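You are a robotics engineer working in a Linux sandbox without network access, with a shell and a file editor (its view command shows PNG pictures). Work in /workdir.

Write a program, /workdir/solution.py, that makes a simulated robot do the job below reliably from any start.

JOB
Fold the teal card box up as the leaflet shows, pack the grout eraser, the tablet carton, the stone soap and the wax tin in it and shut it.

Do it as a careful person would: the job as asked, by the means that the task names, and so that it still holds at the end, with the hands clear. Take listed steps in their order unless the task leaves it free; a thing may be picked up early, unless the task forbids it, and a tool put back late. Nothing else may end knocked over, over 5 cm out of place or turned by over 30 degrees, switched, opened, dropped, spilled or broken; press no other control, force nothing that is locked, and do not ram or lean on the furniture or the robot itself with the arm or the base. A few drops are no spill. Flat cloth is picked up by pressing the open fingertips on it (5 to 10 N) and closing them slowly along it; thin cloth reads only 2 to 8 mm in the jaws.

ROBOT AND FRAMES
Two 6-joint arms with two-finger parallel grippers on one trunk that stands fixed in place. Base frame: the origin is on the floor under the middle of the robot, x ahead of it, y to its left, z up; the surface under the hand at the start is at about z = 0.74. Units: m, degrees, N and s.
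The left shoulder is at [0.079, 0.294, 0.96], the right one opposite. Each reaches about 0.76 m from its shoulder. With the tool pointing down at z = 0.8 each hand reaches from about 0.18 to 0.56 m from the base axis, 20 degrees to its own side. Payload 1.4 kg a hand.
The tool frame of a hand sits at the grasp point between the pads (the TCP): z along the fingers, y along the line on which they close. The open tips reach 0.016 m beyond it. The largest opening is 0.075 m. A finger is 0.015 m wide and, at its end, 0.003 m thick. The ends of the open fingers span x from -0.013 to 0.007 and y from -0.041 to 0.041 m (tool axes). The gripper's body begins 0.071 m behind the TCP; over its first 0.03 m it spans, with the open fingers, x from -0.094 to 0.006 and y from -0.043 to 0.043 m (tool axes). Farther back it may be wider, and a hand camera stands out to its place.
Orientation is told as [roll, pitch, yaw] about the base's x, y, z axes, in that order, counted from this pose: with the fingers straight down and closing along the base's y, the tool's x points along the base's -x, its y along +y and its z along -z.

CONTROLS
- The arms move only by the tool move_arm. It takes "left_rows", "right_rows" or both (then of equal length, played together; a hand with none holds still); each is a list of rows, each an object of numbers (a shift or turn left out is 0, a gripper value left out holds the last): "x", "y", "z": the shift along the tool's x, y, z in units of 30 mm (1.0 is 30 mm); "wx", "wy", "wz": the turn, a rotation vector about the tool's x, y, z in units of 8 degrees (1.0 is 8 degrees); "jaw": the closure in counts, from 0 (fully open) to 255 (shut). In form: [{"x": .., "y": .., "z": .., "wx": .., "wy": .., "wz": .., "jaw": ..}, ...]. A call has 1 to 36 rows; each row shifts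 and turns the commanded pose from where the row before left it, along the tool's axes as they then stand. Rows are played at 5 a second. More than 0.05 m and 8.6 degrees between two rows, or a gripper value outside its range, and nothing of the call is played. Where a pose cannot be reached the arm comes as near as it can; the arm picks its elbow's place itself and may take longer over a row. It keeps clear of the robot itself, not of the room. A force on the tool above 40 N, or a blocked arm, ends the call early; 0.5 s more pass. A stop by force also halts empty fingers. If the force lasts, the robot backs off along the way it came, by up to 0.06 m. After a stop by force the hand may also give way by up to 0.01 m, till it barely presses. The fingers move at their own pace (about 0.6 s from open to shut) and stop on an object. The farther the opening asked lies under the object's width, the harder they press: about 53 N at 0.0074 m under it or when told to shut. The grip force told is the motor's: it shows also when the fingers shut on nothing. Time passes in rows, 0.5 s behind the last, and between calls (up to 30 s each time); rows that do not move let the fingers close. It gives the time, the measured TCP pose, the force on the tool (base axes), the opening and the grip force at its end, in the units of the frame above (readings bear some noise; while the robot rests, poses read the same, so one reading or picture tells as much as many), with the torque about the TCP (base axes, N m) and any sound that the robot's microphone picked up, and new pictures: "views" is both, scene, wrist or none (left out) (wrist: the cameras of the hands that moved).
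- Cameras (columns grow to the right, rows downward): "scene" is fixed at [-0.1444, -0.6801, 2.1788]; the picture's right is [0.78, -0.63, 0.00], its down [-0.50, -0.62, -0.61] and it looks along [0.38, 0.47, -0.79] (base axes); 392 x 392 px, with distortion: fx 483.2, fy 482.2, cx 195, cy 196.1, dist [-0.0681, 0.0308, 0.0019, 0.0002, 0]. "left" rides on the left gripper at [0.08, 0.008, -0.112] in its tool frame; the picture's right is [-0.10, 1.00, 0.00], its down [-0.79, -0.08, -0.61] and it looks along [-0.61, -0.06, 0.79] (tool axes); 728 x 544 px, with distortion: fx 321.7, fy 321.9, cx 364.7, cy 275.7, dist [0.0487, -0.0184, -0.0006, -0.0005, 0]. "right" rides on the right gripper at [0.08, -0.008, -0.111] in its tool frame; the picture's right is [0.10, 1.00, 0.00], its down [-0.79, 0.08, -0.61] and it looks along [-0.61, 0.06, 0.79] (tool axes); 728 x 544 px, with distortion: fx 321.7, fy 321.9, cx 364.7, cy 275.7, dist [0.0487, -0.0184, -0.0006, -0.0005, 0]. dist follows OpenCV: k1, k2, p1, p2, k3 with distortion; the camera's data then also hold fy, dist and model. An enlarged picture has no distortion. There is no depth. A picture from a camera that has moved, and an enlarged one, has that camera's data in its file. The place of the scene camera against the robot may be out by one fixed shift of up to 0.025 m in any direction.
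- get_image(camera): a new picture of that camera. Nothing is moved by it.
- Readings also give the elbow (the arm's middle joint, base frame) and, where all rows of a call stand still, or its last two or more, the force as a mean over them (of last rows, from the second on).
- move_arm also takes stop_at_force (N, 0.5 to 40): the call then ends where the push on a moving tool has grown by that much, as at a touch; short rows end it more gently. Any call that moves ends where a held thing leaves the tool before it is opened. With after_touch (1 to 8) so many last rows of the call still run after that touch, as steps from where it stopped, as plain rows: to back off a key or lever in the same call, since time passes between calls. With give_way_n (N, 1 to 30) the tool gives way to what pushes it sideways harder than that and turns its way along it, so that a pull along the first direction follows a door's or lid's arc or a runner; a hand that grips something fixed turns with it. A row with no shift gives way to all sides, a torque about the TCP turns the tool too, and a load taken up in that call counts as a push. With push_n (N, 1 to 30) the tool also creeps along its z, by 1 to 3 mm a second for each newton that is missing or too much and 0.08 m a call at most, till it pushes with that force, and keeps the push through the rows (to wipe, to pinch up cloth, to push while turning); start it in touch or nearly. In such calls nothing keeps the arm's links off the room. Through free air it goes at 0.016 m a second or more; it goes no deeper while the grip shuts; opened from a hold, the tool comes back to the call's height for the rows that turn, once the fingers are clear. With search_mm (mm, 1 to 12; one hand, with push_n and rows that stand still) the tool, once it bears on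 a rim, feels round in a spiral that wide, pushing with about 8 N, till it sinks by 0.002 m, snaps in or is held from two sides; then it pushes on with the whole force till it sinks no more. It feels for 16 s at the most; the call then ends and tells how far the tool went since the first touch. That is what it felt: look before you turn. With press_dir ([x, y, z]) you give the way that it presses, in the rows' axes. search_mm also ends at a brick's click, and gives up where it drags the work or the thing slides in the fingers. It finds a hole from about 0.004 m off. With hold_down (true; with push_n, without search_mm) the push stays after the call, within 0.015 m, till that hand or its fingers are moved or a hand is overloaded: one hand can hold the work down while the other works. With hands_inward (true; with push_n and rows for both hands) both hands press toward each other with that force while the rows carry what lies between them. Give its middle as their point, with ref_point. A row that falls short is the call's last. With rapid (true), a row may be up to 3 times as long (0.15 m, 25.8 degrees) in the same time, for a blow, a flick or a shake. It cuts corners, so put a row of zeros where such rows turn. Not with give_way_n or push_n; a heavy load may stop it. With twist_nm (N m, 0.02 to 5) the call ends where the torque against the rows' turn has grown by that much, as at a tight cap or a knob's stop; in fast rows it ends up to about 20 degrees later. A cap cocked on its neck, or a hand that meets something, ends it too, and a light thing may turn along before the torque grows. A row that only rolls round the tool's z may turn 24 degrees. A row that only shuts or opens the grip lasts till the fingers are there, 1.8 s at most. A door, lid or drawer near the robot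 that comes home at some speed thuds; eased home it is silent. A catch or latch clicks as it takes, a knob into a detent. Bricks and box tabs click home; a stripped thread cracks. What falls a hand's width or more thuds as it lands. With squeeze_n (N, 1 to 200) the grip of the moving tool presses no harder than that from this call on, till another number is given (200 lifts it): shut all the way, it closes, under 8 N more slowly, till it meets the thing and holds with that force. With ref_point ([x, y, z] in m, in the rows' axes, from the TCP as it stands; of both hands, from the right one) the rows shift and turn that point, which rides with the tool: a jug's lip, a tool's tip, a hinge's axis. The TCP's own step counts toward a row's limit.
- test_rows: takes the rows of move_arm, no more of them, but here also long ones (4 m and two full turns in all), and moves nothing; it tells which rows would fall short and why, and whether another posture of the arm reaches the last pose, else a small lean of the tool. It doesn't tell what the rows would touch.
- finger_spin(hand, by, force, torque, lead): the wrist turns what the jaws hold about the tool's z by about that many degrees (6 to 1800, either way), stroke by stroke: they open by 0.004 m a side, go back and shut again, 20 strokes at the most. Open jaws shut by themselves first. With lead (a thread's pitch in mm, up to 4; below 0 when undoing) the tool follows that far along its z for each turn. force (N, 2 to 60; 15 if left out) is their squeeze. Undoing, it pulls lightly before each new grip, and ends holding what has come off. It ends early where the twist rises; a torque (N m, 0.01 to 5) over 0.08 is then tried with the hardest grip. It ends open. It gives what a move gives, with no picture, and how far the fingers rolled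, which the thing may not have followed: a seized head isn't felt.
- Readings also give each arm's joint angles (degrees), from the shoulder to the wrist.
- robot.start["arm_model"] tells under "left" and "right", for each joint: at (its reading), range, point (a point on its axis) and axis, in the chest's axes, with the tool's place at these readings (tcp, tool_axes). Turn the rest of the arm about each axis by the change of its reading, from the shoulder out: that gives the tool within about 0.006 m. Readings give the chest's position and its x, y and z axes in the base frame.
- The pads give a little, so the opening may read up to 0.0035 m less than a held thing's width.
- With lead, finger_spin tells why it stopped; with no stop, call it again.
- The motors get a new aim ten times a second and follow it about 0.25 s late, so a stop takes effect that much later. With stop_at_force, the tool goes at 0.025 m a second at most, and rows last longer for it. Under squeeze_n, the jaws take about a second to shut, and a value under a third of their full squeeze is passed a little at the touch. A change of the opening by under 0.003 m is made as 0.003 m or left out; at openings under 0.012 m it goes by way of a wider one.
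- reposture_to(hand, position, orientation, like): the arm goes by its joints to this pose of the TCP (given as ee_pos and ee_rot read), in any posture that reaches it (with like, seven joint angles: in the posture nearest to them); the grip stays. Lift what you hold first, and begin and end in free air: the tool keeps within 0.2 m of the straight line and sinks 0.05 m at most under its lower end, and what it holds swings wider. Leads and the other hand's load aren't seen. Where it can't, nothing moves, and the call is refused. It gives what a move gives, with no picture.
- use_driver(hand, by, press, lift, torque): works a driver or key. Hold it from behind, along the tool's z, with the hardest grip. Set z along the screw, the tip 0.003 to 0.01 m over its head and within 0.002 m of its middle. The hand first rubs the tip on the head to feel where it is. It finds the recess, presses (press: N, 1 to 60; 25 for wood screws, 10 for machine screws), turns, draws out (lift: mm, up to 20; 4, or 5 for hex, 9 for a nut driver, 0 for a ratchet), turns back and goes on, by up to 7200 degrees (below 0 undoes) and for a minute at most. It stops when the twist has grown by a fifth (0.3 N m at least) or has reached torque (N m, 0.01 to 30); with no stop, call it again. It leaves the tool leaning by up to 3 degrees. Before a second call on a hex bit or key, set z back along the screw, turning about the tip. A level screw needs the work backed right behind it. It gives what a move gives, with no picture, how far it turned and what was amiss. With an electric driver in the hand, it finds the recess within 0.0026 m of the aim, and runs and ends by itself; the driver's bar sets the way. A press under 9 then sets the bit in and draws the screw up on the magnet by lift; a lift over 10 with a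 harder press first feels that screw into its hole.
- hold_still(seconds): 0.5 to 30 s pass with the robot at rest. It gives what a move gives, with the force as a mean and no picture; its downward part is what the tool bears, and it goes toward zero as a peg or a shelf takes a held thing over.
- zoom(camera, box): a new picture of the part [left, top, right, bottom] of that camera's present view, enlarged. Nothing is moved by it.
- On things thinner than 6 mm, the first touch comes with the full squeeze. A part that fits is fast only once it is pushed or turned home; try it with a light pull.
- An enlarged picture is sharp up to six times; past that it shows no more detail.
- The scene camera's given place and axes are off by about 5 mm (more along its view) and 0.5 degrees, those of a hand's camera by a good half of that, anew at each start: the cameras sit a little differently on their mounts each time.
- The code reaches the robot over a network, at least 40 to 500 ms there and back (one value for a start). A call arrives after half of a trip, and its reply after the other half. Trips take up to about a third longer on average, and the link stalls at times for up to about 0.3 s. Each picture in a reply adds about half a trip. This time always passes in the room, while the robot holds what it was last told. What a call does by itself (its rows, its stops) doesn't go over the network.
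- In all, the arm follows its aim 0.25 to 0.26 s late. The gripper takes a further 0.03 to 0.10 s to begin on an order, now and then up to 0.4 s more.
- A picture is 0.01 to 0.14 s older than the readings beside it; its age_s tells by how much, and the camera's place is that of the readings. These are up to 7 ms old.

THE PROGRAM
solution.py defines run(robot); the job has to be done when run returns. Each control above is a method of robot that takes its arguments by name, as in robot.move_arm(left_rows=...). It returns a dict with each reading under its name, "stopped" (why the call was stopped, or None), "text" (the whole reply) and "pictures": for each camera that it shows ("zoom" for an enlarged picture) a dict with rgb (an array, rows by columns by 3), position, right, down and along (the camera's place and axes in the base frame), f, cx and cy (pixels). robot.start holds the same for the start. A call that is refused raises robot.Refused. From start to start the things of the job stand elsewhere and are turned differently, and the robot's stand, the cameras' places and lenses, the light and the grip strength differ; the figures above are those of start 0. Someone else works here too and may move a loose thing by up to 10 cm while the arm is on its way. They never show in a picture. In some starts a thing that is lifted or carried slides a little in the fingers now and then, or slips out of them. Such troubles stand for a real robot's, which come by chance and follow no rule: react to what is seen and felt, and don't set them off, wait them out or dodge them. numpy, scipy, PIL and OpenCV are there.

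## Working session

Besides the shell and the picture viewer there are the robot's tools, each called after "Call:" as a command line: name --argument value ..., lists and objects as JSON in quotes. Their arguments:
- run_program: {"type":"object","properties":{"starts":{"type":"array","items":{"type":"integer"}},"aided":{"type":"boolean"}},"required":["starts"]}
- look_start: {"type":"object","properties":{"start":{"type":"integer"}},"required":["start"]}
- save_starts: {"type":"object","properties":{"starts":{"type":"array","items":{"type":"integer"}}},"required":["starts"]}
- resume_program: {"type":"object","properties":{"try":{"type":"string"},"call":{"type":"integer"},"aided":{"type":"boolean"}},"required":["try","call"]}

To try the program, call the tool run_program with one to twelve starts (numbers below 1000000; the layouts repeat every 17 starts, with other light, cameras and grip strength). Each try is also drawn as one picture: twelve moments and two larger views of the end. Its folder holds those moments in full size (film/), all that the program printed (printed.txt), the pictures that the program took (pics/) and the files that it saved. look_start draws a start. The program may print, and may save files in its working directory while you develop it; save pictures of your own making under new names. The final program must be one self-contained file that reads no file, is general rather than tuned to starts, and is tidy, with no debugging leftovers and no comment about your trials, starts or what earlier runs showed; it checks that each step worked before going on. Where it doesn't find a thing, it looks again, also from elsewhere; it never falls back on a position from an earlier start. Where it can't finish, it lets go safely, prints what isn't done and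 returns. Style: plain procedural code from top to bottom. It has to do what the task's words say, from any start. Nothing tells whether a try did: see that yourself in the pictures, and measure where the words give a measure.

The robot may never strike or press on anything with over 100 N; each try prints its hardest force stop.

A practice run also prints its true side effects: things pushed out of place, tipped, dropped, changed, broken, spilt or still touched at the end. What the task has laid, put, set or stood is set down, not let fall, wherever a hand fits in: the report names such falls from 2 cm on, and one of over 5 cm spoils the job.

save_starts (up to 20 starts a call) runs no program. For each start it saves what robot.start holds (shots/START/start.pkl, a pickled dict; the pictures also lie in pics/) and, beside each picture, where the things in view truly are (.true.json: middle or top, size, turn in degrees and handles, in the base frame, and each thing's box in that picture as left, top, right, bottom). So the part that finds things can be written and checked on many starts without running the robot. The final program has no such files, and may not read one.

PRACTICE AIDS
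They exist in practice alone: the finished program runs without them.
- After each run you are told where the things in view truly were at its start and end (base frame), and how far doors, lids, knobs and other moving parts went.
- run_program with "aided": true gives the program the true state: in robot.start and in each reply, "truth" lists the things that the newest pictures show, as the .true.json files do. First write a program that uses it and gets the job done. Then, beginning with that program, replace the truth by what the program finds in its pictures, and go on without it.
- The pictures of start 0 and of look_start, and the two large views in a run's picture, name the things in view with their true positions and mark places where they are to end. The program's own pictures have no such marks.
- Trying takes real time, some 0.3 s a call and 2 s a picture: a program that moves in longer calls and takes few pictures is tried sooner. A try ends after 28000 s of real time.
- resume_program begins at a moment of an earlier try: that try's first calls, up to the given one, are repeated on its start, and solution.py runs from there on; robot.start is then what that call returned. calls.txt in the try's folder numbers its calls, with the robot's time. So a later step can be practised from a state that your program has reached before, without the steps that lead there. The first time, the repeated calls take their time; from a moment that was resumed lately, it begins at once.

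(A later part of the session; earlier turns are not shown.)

```bash
cd /workdir; cat src/d_moves.py src/d_view.py
```

```text
# ---------------------------------------------------------------- getting about

HULL = np.array([(x, y, z) for z, xs, ys in ((16, (0,), (-40, 0, 40)), (-20, (-38, 4), (-45, 0, 45)),
                                             (-60, (-95, -45, 6), (-55, 0, 55)), (-105, (55, 105), (-24, 24)),
                                             (-150, (-75, -15), (-30, 30))) for x in xs for y in ys], float)
SOLID = HULL * np.where(HULL[:, 2:] > -30, (1, 0.2, 1), 1)


def joints_for(hand, w, box=None, q=None, margin=1):
    """Joint angles for a waypoint, or None if it is out of reach."""
    arm, box = world.arms[hand], world.box if box is None else box
    R = box[:3, :3] @ w.R
    q, miss = solve_joints(arm, pose(R, apply(box, w.p) - R @ w.at), arm.zero if q is None else q, 30, np.radians(margin))
    return q if miss < 1 else None


def body_gap(hand, q):
    """How far the fingers, the gripper's motor, its corners and the camera stay ahead of the robot's own body."""
    parts = apply(chain(world.arms[hand], q)[0], [(0, 0, 0), (-44, 0, -125), (-94, 43, -85), (-94, -43, -85), (85, 0, -115)])
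    return (parts[:, 0] - (232, 212, 180, 180, 195) + (0, 0, 25, 25, 45) * (parts[:, 2] > 935)).min()


def easy(hand, q, margin=None):
    """Whether a posture keeps a margin from the joints' ends, the robot's body and the things not being worked on."""
    arm, margin = world.arms[hand], margin or world.rehearsal
    low, high = np.degrees(arm.limits.T)
    low[2] = 18
    if (np.degrees(q) < low + margin).any() or (np.degrees(q) > high - margin).any():
        return False
    gaps = apply(chain(arm, q)[0], SOLID)[:, None] - world.obstacles
    clash = world.rehearsal and ((np.hypot(gaps[..., 0], gaps[..., 1]) < 17 + 2 * margin) & (gaps[..., 2] < 8)).any()
    return body_gap(hand, q) > 2 * margin and not clash


def rehearse(step, *arguments, margin=2, box=None):
    """Whether a step can be done in easy postures; it is tried on the model alone."""
    kept = world.arms, world.box, world.folds, world.obstacles, world.rehearsal
    world.folds = dict(world.folds)
    world.arms = {hand: SimpleNamespace(**vars(arm)) for hand, arm in world.arms.items()}
    world.box, world.rehearsal = world.box if box is None else box, max(margin, world.rehearsal)
    try:
        step(*arguments)
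        return True
    except Trouble:
        return False
    finally:
        world.arms, world.box, world.folds, world.obstacles, world.rehearsal = kept


def choose(step, options):
    """Do a step with the first of the options that is within reach."""
    for option in options:
        if rehearse(step, *option):
            return step(*option)
    raise Trouble("no posture reaches")


def headroom(hand, qs):
    """How far the hand stays above the table and all that is on it, at each of these joint angles."""
    hull = np.array([apply(chain(world.arms[hand], q)[0], HULL) for q in qs])
    things = np.vstack([apply(world.box, box_points(world.folds)), world.obstacles])
    near = np.linalg.norm(hull[:, :, None, :2] - things[:, :2], axis=-1) < 30
    return (hull[..., 2] - np.where(near, things[:, 2], TABLE).max(-1)).min(-1)


def shifted(hand, q, by):
    arm = world.arms[hand]
    return solve_joints(arm, pose(p=by) @ chain(arm, q)[0], q, margin=0.03)[0]


def route(hand, goal):
    """Samples of a run to these joint angles that passes over everything."""
    start, best = world.arms[hand].q, None
    for by in (0 * Z, 40 * Z, 80 * Z, 80 * Z + 40 * X, 140 * Z, 140 * Z + 40 * X, 200 * Z):
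        ends = [shifted(hand, q, by) for q in (start, goal)]
        crossing = np.linspace(*ends, 12)
        room = min(headroom(hand, crossing).min(), 15 + min(body_gap(hand, q) for q in crossing))
        if best is None or room > best[0]:
            best = room, [start, *ends, goal] if by.any() else [start, goal]
        if room > 15:
            break
    return best[1]


def astray(hand):
    arm = world.arms[hand]
    return not world.rehearsal and (arm.adrift or np.linalg.norm((read_pose(hand) - arm.command)[:3, 3]) > 22)


def take_stock(hand):
    """Make an arm's aim known again by sending it to the pose that it reads; only in free air."""
    position, orientation, like = ([*map(float, world.reply[hand + name])] for name in ("_ee_pos", "_ee_rot", "_joint angles"))
    call("reposture_to", hand=hand, position=position, orientation=orientation, like=like)
    rebase(hand)
    world.arms[hand].adrift = bool(world.reply["stopped"])


def travel(goals, jaw=None):
    """Bring hands through free air to the given joint angles; an arm whose aim has slipped is sent again, slowly."""
    for again in (False, True):
        samples = {}
        for hand, goal in goals.items():
            stops = [world.arms[hand].q, goal] if world.rehearsal else route(hand, goal)
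            samples[hand] = [(q, np.zeros(6), jaw) for a, b in zip(stops, stops[1:]) for q in joint_run(a, b)]
            samples[hand].append(samples[hand][-1])
        stopped = play(samples, rapid=not again)
        if stopped and (again or stopped != "out of reach"):
            raise Trouble(stopped)
        if any(map(astray, goals)):
            wait(1)
        goals = {hand: goal for hand, goal in goals.items() if stopped or astray(hand)}
        if again or not goals:
            return
        for hand in goals:
            take_stock(hand)


def approach(hand, w):
    goal = joints_for(hand, w)
    if goal is None:
        raise Trouble(f"the {hand} hand can't reach")
    travel({hand: goal}, w.jaw)


def parking(hand):
    arm = world.arms[hand]
    return solve_joints(arm, pose(tool(-Z, -X), (300, SIDE[hand] * 430, 980)), arm.zero)[0]


def park(*hands):
    goals = {hand: parking(hand) for hand in hands if abs(world.arms[hand].q - parking(hand)).max() > 0.1}
    if goals and not world.rehearsal:
        travel(goals)


def aimed(hand, at=TIP):
    """Where a point of the tool was last sent, and the tool's axes, in the box's frame."""
    arm = world.arms[hand]
    T = inverse(world.box) @ chain(arm, arm.q)[0]
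    return apply(T, at), T[:3, :3]


def shoulderward(hand, frame=np.eye(4)):
    """The level direction to the hand's shoulder from a frame's origin, in that frame."""
    T = world.box @ frame
    return T[:3, :3].T @ unit((world.arms[hand].points[0] - T[:3, 3]) * (1, 1, 0))


def touch_down(spot, R, press):
    """Ways that set the fingertips down gently and then press."""
    return [way(spot + 12 * Z, R), way(spot - 2 * Z, R, step=7), way(spot, R, -press * Z, rows=3)]


def hold_down(hand, spot, R, press=13):
    """Pin the box to the table with the shut fingertips."""
    park(OTHER[hand])
    approach(hand, way((*spot[:2], 90), R, jaw=0))
    move(hand, touch_down(spot, R, press))


def insist(hand, w, direction, within=5, limit=20):
    """Push ever harder in a direction till the tool gets to the waypoint; gives the force that it took."""
    force = w.force @ direction
    for _ in range(4):
        move(hand, [way(w.p, w.R, w.force + (force - w.force @ direction) * direction, w.at, w.jaw, rows=2)], may_slip=True)
        short = (w.p - in_box(hand, w.at)[0]) @ direction
        if world.rehearsal or short < within or force >= limit:
            break
        force = min(force + 0.4 * short, limit)
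    return force


def lift_off(hand, height=90):
    p, R = aimed(hand)
    move(hand, [way(p, R, rows=2), way((*p[:2], height), R, step=35, slack=40)])


# ---------------------------------------------------------------- looking about

def view_way(hand, target, azimuth, slant, distance, rise=20):
    """A waypoint in the base frame from which the hand's camera sees the target above its fingers."""
    camera = world.arms[hand].camera
    sight = camera[:3, :3] @ turn(rise * X) @ Z
    R = leaning(heading(azimuth), slant, heading(azimuth)) @ tool(sight, X).T
    return way(target - distance * R @ sight, R, at=camera[:3, 3])


def viewpoint(hand, w):
    """Joint angles for such a waypoint, or None if it isn't easy to get to."""
    q = joints_for(hand, w, np.eye(4))
    return q if q is not None and easy(hand, q, 5) and headroom(hand, [q])[0] > 35 else None


def in_sight(hand, w, points):
    """The share of the points that the camera sees from a waypoint, clear of its own gripper."""
    x, y, z = apply(inverse(pose(w.R @ world.arms[hand].camera[:3, :3], w.p)), points).T
    return ((abs(x) < 1.05 * z) & (y > -0.78 * z) & (y < abs(x) - 0.15 * z)).mean()


def viewpoints(hand, points, slants=(38, 48, 27), distances=(320, 380, 440)):
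    """Joint angles from which the hand's camera sees most of the points, each from a new side."""
    target = (points.min(0) + points.max(0)) / 2
    home = unit((world.arms[hand].points[0] - target) * (1, 1, 0))
    azimuths, taken = [a for a in range(0, 360, 20) if heading(a) @ home > -0.5], []
    ways = {view: view_way(hand, target, *view) for view in product(azimuths, slants, distances)}
    for view in sorted(ways, key=lambda view: view[2] / 2000 + slants.index(view[1]) / 25 - in_sight(hand, ways[view], points)):
        if all(heading(view[0]) @ heading(a) < 0.51 for a in taken) and (q := viewpoint(hand, ways[view])) is not None:
            taken.append(view[0])
            yield q


def nearest_first(hand, qs):
    qs, order = list(qs), [world.arms[hand].q]
    while qs:
        order.append(qs.pop(np.argmin([abs(q - order[-1]).max() for q in qs])))
    return order[1:]


def spread_viewpoints(hand, target, count=7):
    """Viewpoints all round the target, in arm postures that differ as much as may be."""
    ways = [view_way(hand, target, *view, rise=12) for view in product(range(0, 360, 20), (4, 24, 40, 54), (230, 320))]
    found, chosen = np.array([q for w in ways if (q := viewpoint(hand, w)) is not None]), []
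    while len(chosen) < min(count, len(found)):
        gaps = np.linalg.norm((found[:, None] - (chosen or [found.mean(0)])) * (1.5, 1.5, 1.5, 1, 1, 0.5), axis=2)
        chosen.append(found[gaps.min(1).argmax()])
    return nearest_first(hand, chosen)


def look(camera, q=None, jaw=None):
    """A new shot from the scene camera or from a hand's, taken from these joint angles if any are given."""
    if q is not None:
        travel({camera: q}, jaw)
    for _ in range(4):
        before = [read_joints(hand) for hand in HANDS]
        call("get_image", camera=camera)
        if np.degrees(abs(np.subtract([read_joints(hand) for hand in HANDS], before))).max() < 0.12:
            break
        wait(0.5)
    if camera not in world.reply["pictures"]:
        raise Trouble("there is no picture")
    picture = world.reply["pictures"][camera]
    return make_shot(picture, camera_at(camera, true_joints(camera)) if camera in HANDS else camera_pose(picture))


def overview():
    """Shots of the whole table, from the scene camera and from high up with each hand's."""
    shots, ring = [], vec(420, 60, TABLE) + [260 * heading(a) for a in range(0, 360, 20)]
    for hand in HANDS:
        park(OTHER[hand])
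        shots += [look(hand, q, 0) for q in islice(viewpoints(hand, ring, distances=(420, 480)), 1)]
    park(*HANDS)
    return shots + [look("scene")]


def spot_box(shots):
    """Search the whole table for the box, folded as it was last seen."""
    middle = world.folds | {"x": 420, "y": 60, "yaw": 0}
    world.box = place_of(search_place(lambda state: box_score(shots, state), middle, 300, 180, 50))


def sight_blank(hand, q, turns):
    """The blank's pose before a hand's camera, if it is made out; it is tried with each of these turns."""
    shot, fits = look(hand, q, 0), []
    for box in (world.box @ about(53 * Y, angle * Z) for angle in turns):
        state = search_place(lambda state: box_score([shot], state), world.folds | state_of(box), 80, 20)
        fits.append((box, *fit_blank(shot, shot.view @ place_of(state))))
    box, view, weight, agreeing = max(fits, key=lambda fit: fit[3])
    if agreeing < 130:
        return []
    world.box = box
    return [(hand, true_joints(hand), view, weight)]


def study_blank(hands, turns=(0,)):
    """The blank's place and the sightings of it from all round."""
    sightings = []
    for hand in hands:
        park(OTHER[hand])
        for q in spread_viewpoints(hand, apply(world.box, 40 * Y + 70 * (hand == "right") * shoulderward(hand))):
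            sightings += sight_blank(hand, q, turns)
    return world.box, sightings


def find_blank():
    """Find the flat blank, and learn from views of it where the hands and their cameras truly are."""
    shots = [make_shot(picture, camera_pose(picture)) for picture in world.reply["pictures"].values()]
    for _ in range(3):
        spot_box(shots)
        world.studies = [study_blank(("right", "left"), (0, 180))]
        if calibrate(world.studies):
            return
        for arm in world.arms.values():
            set_errors(arm, USUAL_ERRORS)
        shots = overview()
    raise Trouble("the blank isn't to be made out")


def study_again():
    """Views of the blank at its new place make what was learnt of the left arm hold in more postures."""
    world.studies.append(study_blank(["left"]))
    calibrate(world.studies)


def survey(*worked):
    """See from two sides where the box lies and how far its panels are folded."""
    world.live = sorted({*world.live, *worked})
    for again in range(4):
        hand = "left" if world.box[1, 3] > -120 else "right"
        park(OTHER[hand])
        points = apply(world.box, box_points(world.folds))
        shots = [look(hand, q, 0) for q in nearest_first(hand, islice(viewpoints(hand, points), 2 + (again > 0)))]
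        was = world.folds | state_of(world.box)
        state, share = fit_box(shots, was, world.live if again else worked, world.live, *((120, 40) if again else (40, 20)))
        if share > (0.42, 0.34, 0.26, 0.12)[again]:
            world.box, world.folds = place_of(state), {name: state[name] for name in PANELS}
            if np.linalg.norm(apply(world.box, box_points(world.folds)).mean(0) - points.mean(0)) < 60 or again > 1:
                return
        elif again:
            spot_box(overview())
    raise Trouble("the box isn't to be made out")


def note_obstacles():
    tops = [apply(T, good_corners(name)) for name, T in world.goods.items() if not in_the_box(name)]
    world.obstacles = np.vstack([np.zeros((0, 3)) if world.tray is None else apply(world.tray, TRAY_TOP), *tops])


def find_goods(*names):
    """Look for the goods from where the hands are, then where they were last seen, and then all over the table."""
    known = [world.goods[name][:2, 3] for name in names if name in world.goods]
    missing = list(names)

    def note(shots):
        found = {name: T for name in missing if (T := fit_good(shots, name)) is not None}
        world.goods.update(found)
        note_obstacles()
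        return [name for name in missing if name not in found]

    low = min(HANDS, key=lambda hand: tool_pose(hand)[2, 3])
    if len(names) == 1 and tool_pose(low)[2, 3] < TABLE + 130:
        missing = note([look(low)])
    for middle in ([np.mean(known, 0)] if known else []) + [(430, -190), (420, 20), (420, -380), (400, 220), (400, 420)]:
        hand, shots = "left" if middle[1] > 60 else "right", []
        points = vec(*middle, TABLE) + [120 * heading(a) for a in range(0, 360, 20)]
        for q in islice(viewpoints(hand, points, (27, 16, 38), (300, 360)), 2 if missing else 0):
            if missing:
                park(OTHER[hand])
                shots.append(look(hand, q, 0))
                missing = note(shots)
    if missing:
        raise Trouble(f"the {missing[0]} isn't to be seen")


def find_tray():
    """Find the tray, under the goods or else where it was last put."""
    lying = [T for name, T in world.goods.items() if not in_the_box(name)] or [world.tray]
    middle = np.mean(lying, 0)[:3, 3]
    hand, ring = "left" if middle[1] > 60 else "right", middle + [150 * heading(a) for a in range(0, 360, 20)]
    park(OTHER[hand])
    views = islice(viewpoints(hand, ring, (27, 16, 38), (340, 400)), 2)
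    tray = fit_tray([look(hand, q, 0) for q in nearest_first(hand, views)], middle)
    reversed_ = world.tray is not None and tray[:3, 0] @ world.tray[:3, 0] < 0
    world.tray = tray @ pose(turn(180 * reversed_ * Z))
    note_obstacles()
```

```bash
cd /workdir; cat src/e_fold.py
```

```text
# ---------------------------------------------------------------- shifting the box

SIDES_PLACE = (365, 315, -86)
EARS_PLACE = (400, 250, -10)
WINGS_PLACE = (305, 300, -90)
MAIN_PLACE = (358, 132, -1)
SIDE_TOP = 147
EAR_IN = 82
POSTURES = list(product((8, 18, -5, 28), (0, 50, -50, 85, -85)))


def lies_free(box, gap=22):
    """Whether the box, lying so, keeps clear of the other things on the table."""
    gaps = apply(box, box_points(world.folds))[:, None] - world.obstacles
    return not ((np.hypot(gaps[..., 0], gaps[..., 1]) < gap) & (gaps[..., 2] < 10)).any()


def drag(spots, press, pull, lean, spin):
    """Set the left fingertips down on the first of these spots and lead them through the others."""
    home = shoulderward("left", pose(p=spots[0]))
    R = leaning(home, lean, turn(spin * Z) @ home)
    approach("left", way(spots[0] + 45 * Z, R, jaw=0))
    move("left", touch_down(spots[0], R, press)
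         + [way(b, R, pull * unit(b - a) - press * Z, step=16) for a, b in zip(spots, spots[1:])]
         + [way(spots[-1], R, rows=2), way(spots[-1] + 45 * Z, R)])


def slide_blank(goal):
    """One step toward the goal: drag the flat blank by its floor, or shove it round by a front ear."""
    pivot, swing = vec(0, 140, 0), np.clip(goal[2] - yaw_of(world.box), -40, 40)
    swing *= abs(swing) > 7
    angles = np.linspace(0, swing * 1.15 + 4 * np.sign(swing), 7)
    arc = [apply(about(pivot, a * Z), (-np.sign(swing) * 139, -85, 0)) for a in angles]
    shoves = [(arc, 3, 2, *posture) for posture in POSTURES]
    for aside in (0, 35, 70, 105):
        landing = on_table(goal[0] + 10 * (swing != 0), goal[1] - 40 * (swing > 0) + aside, yaw_of(world.box) + swing)
        stages = [landing @ about(pivot, -swing * share * Z) for share in (0, 0.5, 1)]
        if all(lies_free(stage) for stage in stages):
            break
    shift = (inverse(world.box) @ stages[-1])[:3, 3] * (1, 1, 0)
    if swing and np.linalg.norm(shift) < 45 - aside / 4 and rehearse(choose, drag, shoves):
        choose(drag, shoves)
        world.box = world.box @ about(pivot, swing * Z)
        return
    spots = [shoulderward("left") * (40, 28, 0) * k + CARD * Z for k in (1, 0, -1)]
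    spots.sort(key=lambda spot: abs(np.linalg.norm(apply(world.box, spot + shift / 2)[:2] - (60, 300)) - 370))
    choose(drag, [([spot, spot + shift + 12 * unit(shift)], 10, 5, *posture) for posture in POSTURES for spot in spots])
    world.box = world.box @ pose(p=shift)


def side_grip(name, y=0, pitch=0, camera=-Y, height=14):
    """A grip from above on a standing side."""
    frame, angle = crease_frame(name), world.folds[name]
    R = astride(angle, np.sign(frame[:3, 1] @ camera), pitch)
    return placed(frame, [way(along(angle) * height + y * frame[1, :3], R)])[0]


def take(hand, grip, opening=36):
    approach(hand, way(grip.p - 60 * grip.R[:, 2], grip.R, jaw=opening))
    move(hand, [way(grip.p, grip.R, step=15), way(grip.p, grip.R, jaw=0, rows=3)])


def carry(hand, grip, tilt=np.eye(4), press=0):
    """Bring the gripped box to where world.box says, tilted or pressed down."""
    move(hand, placed(tilt, [way(grip.p, grip.R, -press * Z, step=16, rows=3)]))


def shift_box(place, share, y, name, camera, pitch):
    now, grip = vec(*world.box[:2, 3], yaw_of(world.box)), side_grip(name, y, pitch, camera, 27)
    take("left", grip)
    stages = [inverse(world.box) @ on_table(*now + (place - now) * s) for s in np.linspace(0, share, 4)[1:]]
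    move("left", [placed(stage, [way(grip.p, grip.R, step=16)])[0] for stage in stages])
    if not world.rehearsal:
        world.goods = {name: world.box @ stages[-1] @ inverse(world.box) @ T if in_the_box(name) else T for name, T in world.goods.items()}
    world.box = world.box @ stages[-1]
    let_go("left")


def move_box(place):
    """Slide the box to a place by one of its sides, in stages if the wrist can't turn that far."""
    standing = [name for name in ("side-", "side+") if world.folds[name] > 60]
    park("right")
    if not standing:
        return slide_blank(place)
    choose(shift_box, product([place], (1, 0.6, 0.35, 0.15), (0, 35, -35), standing, (-Y, Y), (0, 12, 24, -12)))


def let_go(hand, opening=36):
    p, R = aimed(hand)
    move(hand, [way(p, R), way(p, R, jaw=opening, rows=3), way(p - 65 * R[:, 2], R, step=25)])


# ---------------------------------------------------------------- folding

def astride(angle, side, pitch=0):
    """Tool axes in a crease's frame for fingers on both faces of a panel at this angle, the camera to one side."""
    return tool(-along(angle) * np.cos(np.radians(pitch)) - side * Y * np.sin(np.radians(pitch)), side * Y)


def pry(name, length=45, roll=40, press=22, back=22, squeeze=12, pace=5):
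    """Start a flat panel: one fingertip pins the card behind the crease while the other lifts the panel's edge."""
    hand, frame = "left", crease_frame(name)
    side = np.sign(shoulderward(hand, frame)[1])
    outer, opening = np.sign(astride(90, side)[0, 1]), min(length + back + 8, 75)
    edge, R = vec(length + 5, 0, -CARD / 2), astride(87.5, side)
    middle = edge + (-opening / 2, 0, CARD / 2)
    approach(hand, placed(frame, [way(middle + 35 * Z, R, jaw=opening)])[0])
    move(hand, placed(frame, [way(middle + 6 * Z, R)]))
    settle(hand)
    move(hand, placed(frame, touch_down(middle, R, press * 0.7)[1:] + [way(middle, R, -press * 0.7 * Z, jaw=0, rows=2)]),
         squeeze_n=squeeze)
    width = opening - 8 if world.rehearsal else world.reply[hand + "_opening"] * 1000
    pinned = vec(length - width - 1.5, 0, CARD / 2)
    move(hand, placed(frame, [way(pinned, astride(90 + angle, side), -press * Z, finger(-outer, width))
                              for angle in np.arange(roll, -2, -pace)[::-1]]))
    move(hand, placed(frame, [way(pinned, astride(90 + roll, side), -6 * Z, finger(-outer), jaw=75, rows=2),
                              way(pinned + 45 * Z, astride(100, side), at=finger(-outer))]), squeeze_n=200)


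def bend(name, top, dwell, offset, depth, pitch):
    """Take a panel between the fingers and bend it far past upright against the table, as card springs back."""
    hand, now, flat = "left", crease_frame(name), crease_frame(name, {})
    side, angle = np.sign(shoulderward(hand, now)[1]), max(world.folds[name], 40)
    foot, R, outer = offset * side * Y, astride(angle, side, pitch), np.sign(astride(90, side)[0, 1])

    def held(angle, load=0):
        return way(foot + along(angle) * depth, astride(angle, side, pitch), -(2 + load / 110) * Z, moment=-load * Y)

    if world.folds[name] < 36:
        length, room = PANELS[name].length, min(now[2, 3] / 2 - 3, 20)
        low, opening = 0.25 * length * along(world.folds[name])[2] - room, max(34, 2.6 * room)
        tip = finger(outer, opening)
        ways = [way(foot + (length + 17, 0, 40), R, at=tip, jaw=opening), way(foot + (length + 13, 0, low), R, at=tip),
                way(foot + (length - 15, 0, low), R, at=tip, step=10), way(held(angle).p, R, jaw=10, rows=3)]
    else:
        ways = [way(foot + along(angle) * 75, R, jaw=36), way(held(angle).p, R, step=12)]
    ways = placed(now, ways + [way(held(angle).p, R, jaw=0, rows=2)])
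    approach(hand, ways[0])
    angles = np.linspace(angle + 10, top, int((top - angle) / 6.5))
    move(hand, ways[1:] + placed(flat, [held(a, 2.5 * a) for a in angles]))
    wait(dwell)
    rest = 0.6 * top
    R = astride(rest, side, pitch)
    move(hand, placed(flat, [held(a) for a in np.linspace(top, rest, 9)[1:]])
         + placed(now, [way(held(rest).p, R), way(held(rest).p, R, jaw=30, rows=2), way(foot + along(rest) * 80, R)]))
    world.folds[name] = rest


def bend_up(name, top, dwell, offset=0, depth=21):
    choose(bend, [(name, top, dwell, offset, depth, pitch) for pitch in (15, 25, 5)])


def raise_side(name):
    if world.folds[name] > 15:
        return bend_up(name, SIDE_TOP, 17)
    pry(name, roll=40 if world.folds[name] < 3 else 35)
    world.folds[name] = 20
    if world.rehearsal:
        raise_side(name)


def turn_ear(name, camera, top=153, dwell=17):
    """Take an ear from above and turn it far round its crease, as card springs back."""
    frame = crease_frame(name, {"side" + name[-1]: (world.folds["side" + name[-1]] + 90) / 2})
    up, start, rest = np.sign(frame[2, 1]) * Y, world.folds[name], 0.585 * top

    def held(angle, height=3, load=0, **more):
        return way(along(angle) * (34 + 4 * camera) + height * up, tool(-up, camera * along(angle)), -load / 100 * up,
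                   moment=-load * Y, **more)

    approach("left", placed(frame, [held(start, 55, jaw=34)])[0])
    move("left", placed(frame, [held(start, step=14), held(start, jaw=0, rows=3)]
                        + [held(a, load=3 * a) for a in np.arange(top, start, -6.9)[::-1]]))
    wait(dwell)
    move("left", placed(frame, [held(a) for a in np.linspace(top, rest, 10)[1:]]
                        + [held(rest), held(rest, jaw=24, rows=2), held(rest, 55)]))
    world.folds[name] = rest


def fold_ears(end):
    """The right hand pins the box at its front while the left folds the ears at one end in."""
    spot = vec(0, -148, CARD) if end == "front" else vec(0, -54, 42)
    hold_down("right", spot, leaning(-Y, 52, -X))
    for name in (end + " ear+", end + " ear-"):
        if world.folds[name] < EAR_IN:
            choose(turn_ear, [(name, -1), (name, 1)])
    park("left")
    lift_off("right")


def chain_way(y, z, lean, opening, force=(0, 0), **more):
    """The right hand's inner fingertip at a point of the front wall's path."""
    R = leaning(-Y, lean, -X)
    return way((10, y, z), R, (0, *force), finger(np.sign(R[1, 1]), opening), opening, **more)


def start_front():
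    """The left hand tips the box up so that the right can get a finger under the front and bend it up."""
    grip, tilt = side_grip("side-", 15, -15), about(vec(0, 115, 0), -11 * X)
    take("left", grip)
    carry("left", grip, tilt)
    approach("right", chain_way(-185, 45, 48, 0))
    move("right", [chain_way(-168, 22, 48, 0), chain_way(-138, 18, 48, 0)])
    carry("left", grip, press=12)
    move("right", [chain_way(-130, 45, 42, 0, (1.5, 2)), chain_way(-108, 70, 38, 0, (2.5, 2)),
                   chain_way(-78, 76, 34, 0, (4, 0))])
    wait(2)
    move("right", [chain_way(-125, 52, 40, 0), chain_way(-175, 60, 40, 0), chain_way(-185, 120, 30, 0, step=30)])
    world.folds.update(front=38, top=20, inner=5)
    park("right")
    carry("left", grip)
    let_go("left")


def off_chain(name, y, gap, front):
    """The y and z of a point before a panel of the front's chain, with the front wall at this angle."""
    return apply(panel_poses(world.folds | {"front": front})[name], (0, y, -gap))[1:]


def roll_over():
    """Ways on which the inner fingertip pushes the front upright by its inner wall and rolls that over the ears."""
    front = world.folds["front"]
    y, z = np.minimum(off_chain("inner", -162, 15, front), off_chain("inner", -143, 13, front))
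    lean = min(40, np.degrees(np.arcsin(min(1, (z - 14) / 52))))
    ways = [chain_way(y - 20, 110, lean, 52), chain_way(y - 5, z, lean, 52)]
    ways += [chain_way(*off_chain("inner", -143, 0, angle), 40, 52, (2, 0)) for angle in ((front + 88) / 2, 88)]
    stops = (-51, 75, 40, 52, (4, -2)), (-39, 64, 38, 52, (3, -5)), (-34, 49, 30, 52, (1, -7.5)), (-34, 32, 22, 46, (0.5, -9))
    return ways + [chain_way(*stop, rows=2) for stop in stops if stop[1] < ways[-1].p[2]]


def roll_again():
    """Ways for a front that is curled already: the outer fingertip keeps it upright while the inner comes down."""
    front = world.folds["front"]
    spots = [off_chain("front", -98, gap, angle) + (38, 42) for angle, gap in ((front, 20), ((front + 90) / 2, 0), (90, 0))]
    return ([chain_way(spots[0][0] - 15, 130, 48, 56)]
            + [chain_way(*spot, 48, 56, (3 * i, 0), rows=2) for i, spot in enumerate(spots)]
            + [chain_way(-30, 56, 36, 47, (6, -2), rows=2), chain_way(-31, 36, 22, 41, (4, -7), rows=2)])


def pinch_front():
    """Pinch the inner wall against the front wall and draw it down, so that its tabs come over their slots."""
    move("right", [chain_way(-50, 14, 0, 17, (2, -5), rows=2), chain_way(-63, 14, 0, 0, (1, -2), rows=3)], may_slip=True)
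    move("right", [chain_way(-63, 14, 0, 0, (1, -4)), chain_way(-63, 10, 0, 0, (1, -18), rows=4)], may_slip=True, squeeze_n=10)
    p, R = in_box("right")[0], aimed("right")[1]
    move("right", [way(p, R, -8 * Z, rows=2), way(p, R, -4 * Z, jaw=44, rows=3), way((10, -62, 64), leaning(-X, 8, -X))],
         squeeze_n=200)


def pinch_again():
    move("right", [way((10, -62, 64), aimed("right")[1], jaw=40, rows=2), chain_way(-43, 22, 0, 32, (2, -4), step=12)],
         may_slip=True)
    pinch_front()


def press_top(y):
    """Press on the front wall's top with the shut fingertips."""
    over, R = vec(10, y, 64), leaning(-X, 8, -X)
    move("right", [way(over, R, jaw=0, rows=2), way(over - 6 * Z, R)])
    settle("right")
    move("right", touch_down(over - 16 * Z, R, 17)[1:])
    wait(2)
    lift_off("right", 64)


def lock_front():
    """Push the front over the ears, roll its inner wall down, pinch it in and press till the tabs click."""
    hold_down("left", vec(0, 24, CARD), leaning(Y, 38, -X), 15)
    ways = roll_again() if sum(world.folds[name] for name in ("front", "top", "inner")) > 130 else roll_over()
    approach("right", ways[0])
    move("right", ways[1:], may_slip=True)
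    force = insist("right", chain_way(-36, 22, 12, 34, (1, -9)), -Z, 4, 17)
    insist("right", chain_way(-43, 15, 3, 25, (2, -force)), -Z, 4, 17)
    pinch_front()
    press_top(-62)
    for step, *arguments in ((press_top, -58), (pinch_again,), (press_top, -61), (press_top, -65)):
        if world.clicks < 2 and not world.rehearsal:
            step(*arguments)
    lift_off("right")
    park("right")
    lift_off("left")
    world.folds.update(front=90, top=90, inner=90)


def back_way(radius, slope, force=0, tilt=0):
    """The left hand's shut fingertips behind the lid, so far from the back wall's foot and at this slope."""
    out, foot = vec(0, *along(slope)[::2]), apply(tipped(tilt), PANELS["back"].point)
    return way(foot + radius * out, turn(22 * Z) @ leaning(Y, 48, -X), force * cross(X, out), jaw=0)


def tipped(angle):
    """The box tipped up about the foot of its front wall."""
    return about(PANELS["front"].point * Y, angle * X)


def raise_back():
    """The right hand tips the box up, the left gets under the hanging lid and then pushes the back wall upright."""
    grip, tilt = way((10, -63, 20), leaning(-Y, 0, -X)), 26
    park("left")
    take("right", grip, 42)
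    carry("right", grip, tipped(tilt), 3)
    approach("left", back_way(255, 5, 0, tilt))
    move("left", [back_way(*stop, tilt) for stop in ((215, 2, 0), (160, 12, 0), (158, 35, 0.5), (156, 52, 1), (140, 62, 1),
                                                     (100, 63, 1.5), (60, 58, 2))])
    for angle, force in ((tilt * 2 / 3, 3), (tilt / 3, 4), (0, 4)):
        together([back_way(58, 62 - angle / 4, force, angle)], placed(tipped(angle), [way(grip.p, grip.R, (angle / 3 - 12) * Z)]))
    move("left", [back_way(58, 77, 4.5), back_way(58, 92, 5.5)])
    move("left", [back_way(*stop) for stop in ((70, 70), (110, 62), (155, 56), (200, 40), (245, 36))])
    world.folds.update(back=35, lid=12)
    park("left")
    carry("right", grip)
    let_go("right", 42)


def lid_way(back, lid, push=0, press=0, reach=62, opening=42, rows=2):
    """The left hand's front fingertip on the lid, so far from its hinge; on a low lid both fingertips lie flat."""
    frame = crease_frame("lid", {"back": back}) @ pose(turn(-lid * Y))
    R, force = leaning(Y, min(180 - back - lid, 48), -X), vec(0, -push, -press)
    lever = frame[:3, 0] * (min(reach, 180 / max(press, 1)) - reach)
    return way(apply(frame, (reach, 0, -2)), R, force, finger(-np.sign(R[1, 1]), opening), opening, rows=rows,
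               moment=cross(lever, force))


def front_way(y, z, push=0, press=0, rows=1):
    return way((0, y, z), leaning(-Y, 50, -X), (0, push, -press), jaw=0, rows=rows)


def flap_way(lid, flap, push, lean=36, rows=2):
    """The right hand's shut fingertips on the flap, pushing against its spring."""
    T = panel_poses({"back": 91 - push / 2, "lid": lid, "flap": flap})["flap"]
    return way(apply(T, (0, 257, -2)), leaning(-Y, lean, -X), push * T[:3, 2], jaw=0, rows=rows)


def lower_lid():
    """The right hand stops the box while the left pushes the back upright and the lid over, so that the wings go in."""
    park("left")
    approach("right", front_way(-105, 75))
    move("right", [front_way(-85, 30), front_way(-70, 29, 2)])
    back, lid = world.folds["back"], world.folds["lid"]
    path = [lid_way(*stop) for stop in ((52, 12, 2, 0, 80, 0), (58, 12, 2.5, 0.5, 62, 0), (68, 14, 2.5, 1, 62, 20),
                                        (80, 18, 3, 1), (91, 23, 3, 1), (91, 40, 3, 2), (91, 54, 2.5, 3))
            if stop[0] + stop[1] > back + lid]
    start, off = lid_way(back - 6, lid, 0, 0, 100, 0), 45 * Y
    approach("left", way(start.p + off + (0, 10, 25), start.R, at=start.at, jaw=start.jaw))
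    move("left", [way(start.p + off, start.R, at=start.at), start] + path + [lid_way(90, 62, 2, 5, rows=3)])


def tuck_flap(lid):
    """The left holds the lid half shut, the right bends the flap in, and both bring it down behind the front wall."""
    move("right", [front_way(-105, 42), front_way(-105, 110), flap_way(lid - 3, 52, 0), flap_way(lid - 2, 70, 1.5),
                   flap_way(lid - 1, 85, 3)])
    move("left", [lid_way(90, 62, 4, 6)])
    force = insist("right", flap_way(lid, 130, 4), Y, 4, 8)
    together([lid_way(90, 78, 4, 7, rows=5)], [flap_way(lid + 16, 120, force, 48, 5)])
    together([lid_way(90, 85, 0, 9, rows=4)], [front_way(-75, 54, rows=4)])
    move("right", [front_way(-110, 100)])
    park("right")


def press_lid():
    """Press the lid level with both fingertips, and keep it so while its creases give."""
    move("left", [lid_way(89, 92, 0.5, 13, rows=4)])
    wait(12)
    lift_off("left", 120)
    world.folds.update(back=87, lid=90, flap=88)


def shut_lid(lid=63):
    lower_lid()
    tuck_flap(lid)
    press_lid()


def press_lid_again():
    start = lid_way(88, world.folds["lid"])
    approach("left", way(start.p + 50 * Z, start.R, at=start.at, jaw=start.jaw))
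    move("left", [start])
    press_lid()


def open_lid(spin):
    """The right hand pins the front wall while the left sweeps the lid back down to the table."""
    poses, R = panel_poses(world.folds), turn(spin * Z) @ leaning(Y, 0, -X)
    edge = apply(poses["flap"], (0, 271, 0))
    start = vec(0, edge[1] - 22, min(edge[2], apply(poses["lid"], (0, 234, 0))[2]) - 28)
    slope = np.degrees(np.arctan2(start[2], start[1] - 66.5))
    hold_down("right", vec(0, -54, 42), leaning(-Y, 52, -X))
    approach("left", way(start + 70 * Z, R, jaw=0))
    arc = [way(vec(0, 66.5, 4) + 128 * along(a)[[1, 0, 2]], R, step=14) for a in np.arange(0, slope - 8, 15)[::-1]]
    move("left", [way(start, R)] + arc + [way(arc[-1].p, R, -4 * Z, rows=2)])
    wait(3)
    move("left", [way(arc[-1].p + (0, -30, 50), R), way(arc[-1].p + (0, -70, 160), R)])
    world.folds.update(back=25, lid=20)
    park("left")
    lift_off("right")
```

```bash
cd /workdir; cat src/f_pack.py src/g_main.py
```

```text
# ---------------------------------------------------------------- packing

def slide_tray(goal, spot, camera, pitch):
    """Take the tray by its rim and slide it to the goal."""
    spot, ahead = vec(*spot, TRAY_FLOOR), camera * cross(Z, unit((*spot, 0)))
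    start, end, R = inverse(world.box) @ world.tray, inverse(world.box) @ goal, leaning(ahead, pitch, ahead)
    if world.rehearsal:
        world.obstacles = world.obstacles[:0]
    park("left")
    approach("right", placed(start, [way(spot + 60 * Z, R, jaw=28)])[0])
    move("right", placed(start, touch_down(spot, R, 3) + [way(spot, R, -2 * Z, jaw=0, rows=4)])
         + placed(end, [way(spot, R, -2 * Z + 3 * unit((end[:3, :3].T @ (end - start)[:3, 3])), step=12)]))
    let_go("right", 28)
    if not world.rehearsal:
        world.tray = goal


def push_box_aside():
    park("left")
    approach("right", front_way(-110, 70))
    move("right", [front_way(-90, 24), front_way(-5, 24, 1.5, rows=8), front_way(-40, 30), front_way(-60, 110)])
    world.box = world.box @ pose(p=60 * Y)


def footprint(name, T, grown=(0, 0)):
    """The level bounds, in the box's frame, of a thing that lies at T there."""
    corners = apply(T, good_corners(name))[:, :2]
    return corners.min(0) - grown, corners.max(0) + grown


def free_slot(name):
    """A thing's place in the box, or the nearest free one if another thing has come to lie there."""
    usual, half = vec(*GOODS[name].slot, CARD), vec(*GOODS[name].size[:2]) / 2
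    taken = [footprint(other, inverse(world.box) @ T) for other, T in world.goods.items() if other != name and in_the_box(other)]

    def cost(slot):
        low, high = footprint(name, pose(p=slot), (1, 4))
        overlaps = [max(0, (np.minimum(high, b) - np.maximum(low, a)).min()) for a, b in taken]
        return 5 * sum(overlaps) + np.linalg.norm(slot - usual) / 2

    spots = product(*(np.linspace(-limit, limit, 15) for limit in (72, 49) - half), [CARD])
    return min([usual, *map(np.array, spots)], key=cost)


def grips(hand, frame, yaws, tilts):
    """By pitch, the least tilted tool axes within easy reach for a grip across a thing that lies at frame."""
    found = {}
    for pitch, tilt, yaw in product((0, 7, 14, 21, 28), tilts, yaws):
        if pitch not in found:
            R = turn(tilt * X) @ turn(yaw * Z) @ leaning(X, pitch, X)
            qs = (joints_for(hand, way(height * Z, R), frame) for height in (76, 6))
            if all(q is not None and easy(hand, q, world.rehearsal or 2) for q in qs):
                found[pitch] = R, abs(tilt)
    return found


def plan_packing(name, slot):
    """A hand, and tool axes for taking a thing and for setting it down, that tilt it as little as may be."""
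    any_way, tilts = name == "wax tin", (0, 8, 16) if slot[1] > 0 else (0,)
    for hand in ("right", "left"):
        puts = grips(hand, world.box @ pose(p=slot), (0, 180, 30, -30, 60, -60)[:6 if any_way else 2], tilts)
        takes = puts and grips(hand, world.goods[name], range(0, 360, 45 if any_way else 180), (0, 7, -7))
        plans = [(abs(a - b) + 0.1 * a + takes[a][1] + puts[b][1] / 2, a, b) for a, b in product(takes, puts) if abs(a - b) < 15]
        if plans:
            return hand, takes[min(plans)[1]][0], puts[min(plans)[2]][0]
    raise Trouble(f"the {name} is out of reach")


def offset_seen(hand, name, frame):
    """How a thing that should lie at this frame of the box's is seen to be shifted and turned against it."""
    expected = world.box @ frame
    seen = expected if world.rehearsal else fit_good([look(hand)], name, expected[2, 3] - TABLE)
    if seen is None:
        return None
    offset = inverse(expected) @ seen
    return vec(*offset[:2, 3], 0), 0 if name == "wax tin" else (yaw_of(offset) + 90) % 180 - 90


def aim_at(hand, name, lying, pick):
    """Where a thing is seen to lie from just above it; a large correction is checked by another look."""
    height = 39
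    for enough in (7, 12, 20):
        move(hand, placed(lying, [way(height * Z, pick)]))
        offset = offset_seen(hand, name, lying)
        if offset is None:
            height += 16
            continue
        shift, spin = offset
        if np.linalg.norm(shift) > 35 or abs(spin) > 25:
            break
        lying = lying @ pose(turn(spin * Z), shift)
        if np.linalg.norm(shift) < enough:
            return lying
    else:
        world.unclear.append(name)
        if world.unclear.count(name) > 1:
            return lying
    raise Trouble(f"the {name} isn't where it was")


def held_width(hand, name):
    width = GOODS[name].size[1] if world.rehearsal else world.reply[hand + "_opening"] * 1000 + 1.5
    if width < 14:
        raise Trouble(f"the {name} isn't in the fingers")
    return width


def pack(name):
    """Take a thing across its width, with a last look from just above it, and set it down in its place in the box."""
    if world.rehearsal:
        world.obstacles = world.obstacles[:0]
    width, place = GOODS[name].size[1], free_slot(name)
    hand, pick, put = plan_packing(name, place)
    lying, slot = inverse(world.box) @ world.goods[name], pose(p=place + abs(put[2, 1]) * width / 2 * Z)
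    park(OTHER[hand])
    approach(hand, placed(lying, [way(76 * Z, pick, jaw=min(width + (10 if in_the_box(name) else 24), 75))])[0])
    lying = aim_at(hand, name, lying, pick)
    move(hand, placed(lying, [way(31 * Z, pick)]))
    settle(hand)
    move(hand, placed(lying, [way(6 * Z, pick, step=10), way(6 * Z, pick, jaw=0, rows=5)]), squeeze_n=25)
    move(hand, placed(lying, [way(74 * Z, pick)]))
    held_width(hand, name)
    approach(hand, placed(slot, [way(74 * Z, put)])[0])
    move(hand, placed(slot, [way(32 * Z, put)]))
    width = held_width(hand, name)
    settle(hand)
    move(hand, placed(slot, [way(6 * Z, put, step=10), way(6 * Z, put, jaw=width + 7, rows=3), way(76 * Z, put)]), squeeze_n=200)
    if not world.rehearsal:
        world.goods[name] = world.box @ pose(p=place)


# ---------------------------------------------------------------- the job

PATIENCE = 1900


def back_off():
    """Set down what is held, let go, and lift low hands clear; a hand that pins the box goes last."""
    for hand in sorted(HANDS, key=lambda hand: -world.reply[hand + "_opening"]):
        (p, R), opening = aimed(hand), world.reply[hand + "_opening"] * 1000
        carrying = opening > 20 and world.reply[hand + "_gripper_force"] > 10
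        ways = [way((*p[:2], 12), R, step=10)] if carrying and p[2] > 20 else []
        p = ways[0].p if ways else p
        if p[2] < 130:
            away, jaw = p + 12 * Z - 35 * R[:, 2], opening + (14 if carrying else 28) if opening > 1 else None
            ways += [way(p, R, jaw=jaw, rows=3)] + [way(spot, R, slack=60) for spot in (p + 12 * Z, away, away + 60 * Z)]
        for w in ways:
            with suppress(Trouble):
                move(hand, [w], squeeze_n=200)


def try_once(what, check, step, *arguments):
    """Do a step, let go if it goes wrong, and look at what came of it."""
    if world.reply["t"] > PATIENCE:
        raise Trouble("the job takes too long")
    try:
        step(*arguments)
    except Trouble as trouble:
        print(f"Trouble with {what}: {trouble}.")
        world.cramped = str(trouble) == "out of reach"
        back_off()
    try:
        check()
    except Trouble:
        back_off()
        check()


def attempt(what, done, check, step, *arguments, tries=4):
    """Try a step till it is seen to be done."""
    for _ in range(tries):
        if not done():
            try_once(what, check, step, *arguments)
    if not done():
        raise Trouble(f"{what} didn't succeed")


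def find_place(usual, step, *arguments):
    """The new place nearest to the usual one where the box lies free and the step is within easy reach."""
    now, weights = vec(*world.box[:2, 3], yaw_of(world.box)), (1, 1, 2)
    shifts = sorted(product((0, -20, 20, -40, 40), (0, 30, -30, 60, 90), (0, 10, -10, 20, -20, 30)),
                    key=lambda shift: np.linalg.norm(vec(*shift) * weights))
    places = [place for place in np.add(usual, shifts) if np.linalg.norm((place - now) * weights) > 14]
    for margin, place in product((7, 4), places):
        if lies_free(on_table(*place)) and rehearse(step, *arguments, margin=margin, box=on_table(*place)):
            return place
    return None


def make_room(usual, step, *arguments):
    """Move the box, and if need be the tray, if a step can't be done where the box lies."""
    for _ in range(16):
        if not world.cramped and rehearse(step, *arguments):
            return
        place, world.cramped = find_place(usual, step, *arguments), False
        if place is not None:
            try_once("moving the box", survey, move_box, place)
        elif intrusion() > -25:
            put_tray_aside(45)
        else:
            raise Trouble("there is no room")
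    raise Trouble("the box can't be moved")


def at_place(usual, step, *arguments):
    make_room(usual, step, *arguments)
    step(*arguments)


def fold(what, names, least, usual, step, *arguments, tries=4, also=lambda: True):
    """Do a folding step till the panels are seen to stand at the least angle."""
    attempt(what, lambda: all(world.folds[name] > angle for name, angle in zip(names, least)) and also(),
            lambda: survey(*names), at_place, usual, step, *arguments, tries=tries)


def move_tray(goal, check):
    def arrived():
        return np.linalg.norm((world.tray - goal)[:3, 3]) < 20 and abs(yaw_of(inverse(goal) @ world.tray)) < 12

    grips = list(product([goal], ((83, 0), (-83, 0), (0, 108), (0, -108)), (1, -1), (0, 15)))
    attempt("moving the tray", arrived, check, choose, slide_tray, grips)


def find_goods_and_tray():
    find_goods(*GOODS)
    find_tray()


def intrusion():
    """How far the tray reaches to the left, into the space where both hands work."""
    return max([y for x, y, _ in world.obstacles if x < 480], default=-100)


def put_tray_aside(by):
    world.tray_home = world.tray if world.tray_home is None else world.tray_home
    move_tray(pose(p=-by * Y) @ world.tray, find_goods_and_tray)


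def clear_the_way():
    """Find the goods, and slide their tray aside if it lies where both hands have to work."""
    find_goods_and_tray()
    if intrusion() > 45:
        put_tray_aside(intrusion() - 15)


def raise_sides():
    with suppress(Trouble):
        make_room(SIDES_PLACE, raise_side, "side+")
    try_once("studying the blank", survey, study_again)
    for name in ("side+", "side-"):
        fold("raising a side", [name], [80], SIDES_PLACE, raise_side, name, tries=9)
    world.live += [name for name in PANELS if "ear" in name]


def close_front():
    chain_names = ["front", "top", "inner"]
    fold("folding the front ears", ["front ear+", "front ear-"], [EAR_IN] * 2, EARS_PLACE, fold_ears, "front")
    fold("raising the front wall", chain_names, [20], EARS_PLACE, start_front)
    world.clicks = 0
    fold("locking the front wall", chain_names, [78], MAIN_PLACE, lock_front, tries=6, also=lambda: world.clicks)
    locked = chain_names + ["front ear+", "front ear-", "side+", "side-"]
    world.folds.update(dict.fromkeys(locked, 90))
    world.live = [name for name in world.live if name not in locked]


def close_back():
    fold("folding the back ears", ["back ear+", "back ear-"], [EAR_IN] * 2, MAIN_PLACE, fold_ears, "back")
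    fold("raising the back wall", ["back", "lid", "flap"], [22], MAIN_PLACE, raise_back)


def shape_lid():
    for name in ("wing-", "wing+"):
        fold("folding a wing", [name], [86], WINGS_PLACE, bend_up, name, 154, 20, -10, 19, tries=7)
    fold("folding the flap", ["flap"], [48], MAIN_PLACE, bend_up, "flap", 114, 0.5, 18, 19)


def pack_and_shut():
    for name in GOODS:
        if not in_the_box(name):
            pack(name)
    shut_lid()


def check_packing(name):
    find_goods(name)
    survey()


def pack_goods():
    for _ in range(3):
        with suppress(Trouble):
            make_room(MAIN_PLACE, pack_and_shut)
        for name in GOODS:
            attempt(f"packing the {name}", lambda: in_the_box(name), lambda: check_packing(name),
                    at_place, MAIN_PLACE, pack, name, tries=5)
        make_room(MAIN_PLACE, shut_lid)
        find_goods(*GOODS)
        if all(map(in_the_box, GOODS)):
            return
    raise Trouble("the goods don't lie in the box")


def tidy_goods():
    """Set down anew what lies where the lid's wings and flap come down."""
    find_goods(*GOODS)
    for name in GOODS:
        if not in_the_box(name, (79, 55)):
            try_once(f"tidying the {name}", lambda: check_packing(name), at_place, MAIN_PLACE, pack, name)


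def check_lid():
    survey("back", "lid", "flap")


def lid_beyond(back, lid):
    return world.folds["back"] > back and world.folds["lid"] > lid


def close_lid():
    """Shut the lid; if it springs open, lay it back and see to the wings, the flap and the goods before the next try."""
    for lid in (63, 61, 65, 63):
        try_once("shutting the lid", check_lid, at_place, MAIN_PLACE, shut_lid, lid)
        if lid_beyond(72, 70) and not lid_beyond(82, 85):
            try_once("pressing the lid", check_lid, at_place, MAIN_PLACE, press_lid_again)
        if lid_beyond(79, 82):
            return
        attempt("opening the lid", lambda: world.folds["back"] + world.folds["lid"] < 72, check_lid,
                at_place, MAIN_PLACE, choose, open_lid, [(0,), (25,), (50,)])
        shape_lid()
        tidy_goods()
        pack_goods()
    raise Trouble("the lid doesn't stay shut")


def put_tray_back():
    if world.tray_home is not None:
        world.goods, world.obstacles = {}, apply(world.tray_home, TRAY_TOP)
        attempt("pushing the box aside", lambda: lies_free(world.box), survey, push_box_aside, tries=5)
        move_tray(world.tray_home, find_tray)


def run(robot):
    begin(robot)
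    steps = {"find the blank": find_blank, "find the goods": clear_the_way, "raise the sides": raise_sides,
             "fold and lock the front wall": close_front, "raise the back wall": close_back,
             "fold the lid's wings and flap": shape_lid, "pack the goods": pack_goods, "shut the lid": close_lid,
             "put the tray back": put_tray_back}
    try:
        for name in list(steps):
            steps[name]()
            del steps[name]
    except Trouble as trouble:
        print(f"Stopped, as {trouble}. Not done: {'; '.join(steps)}.")
        back_off()
    for hand in HANDS:
        with suppress(Trouble):
            park(hand)
```

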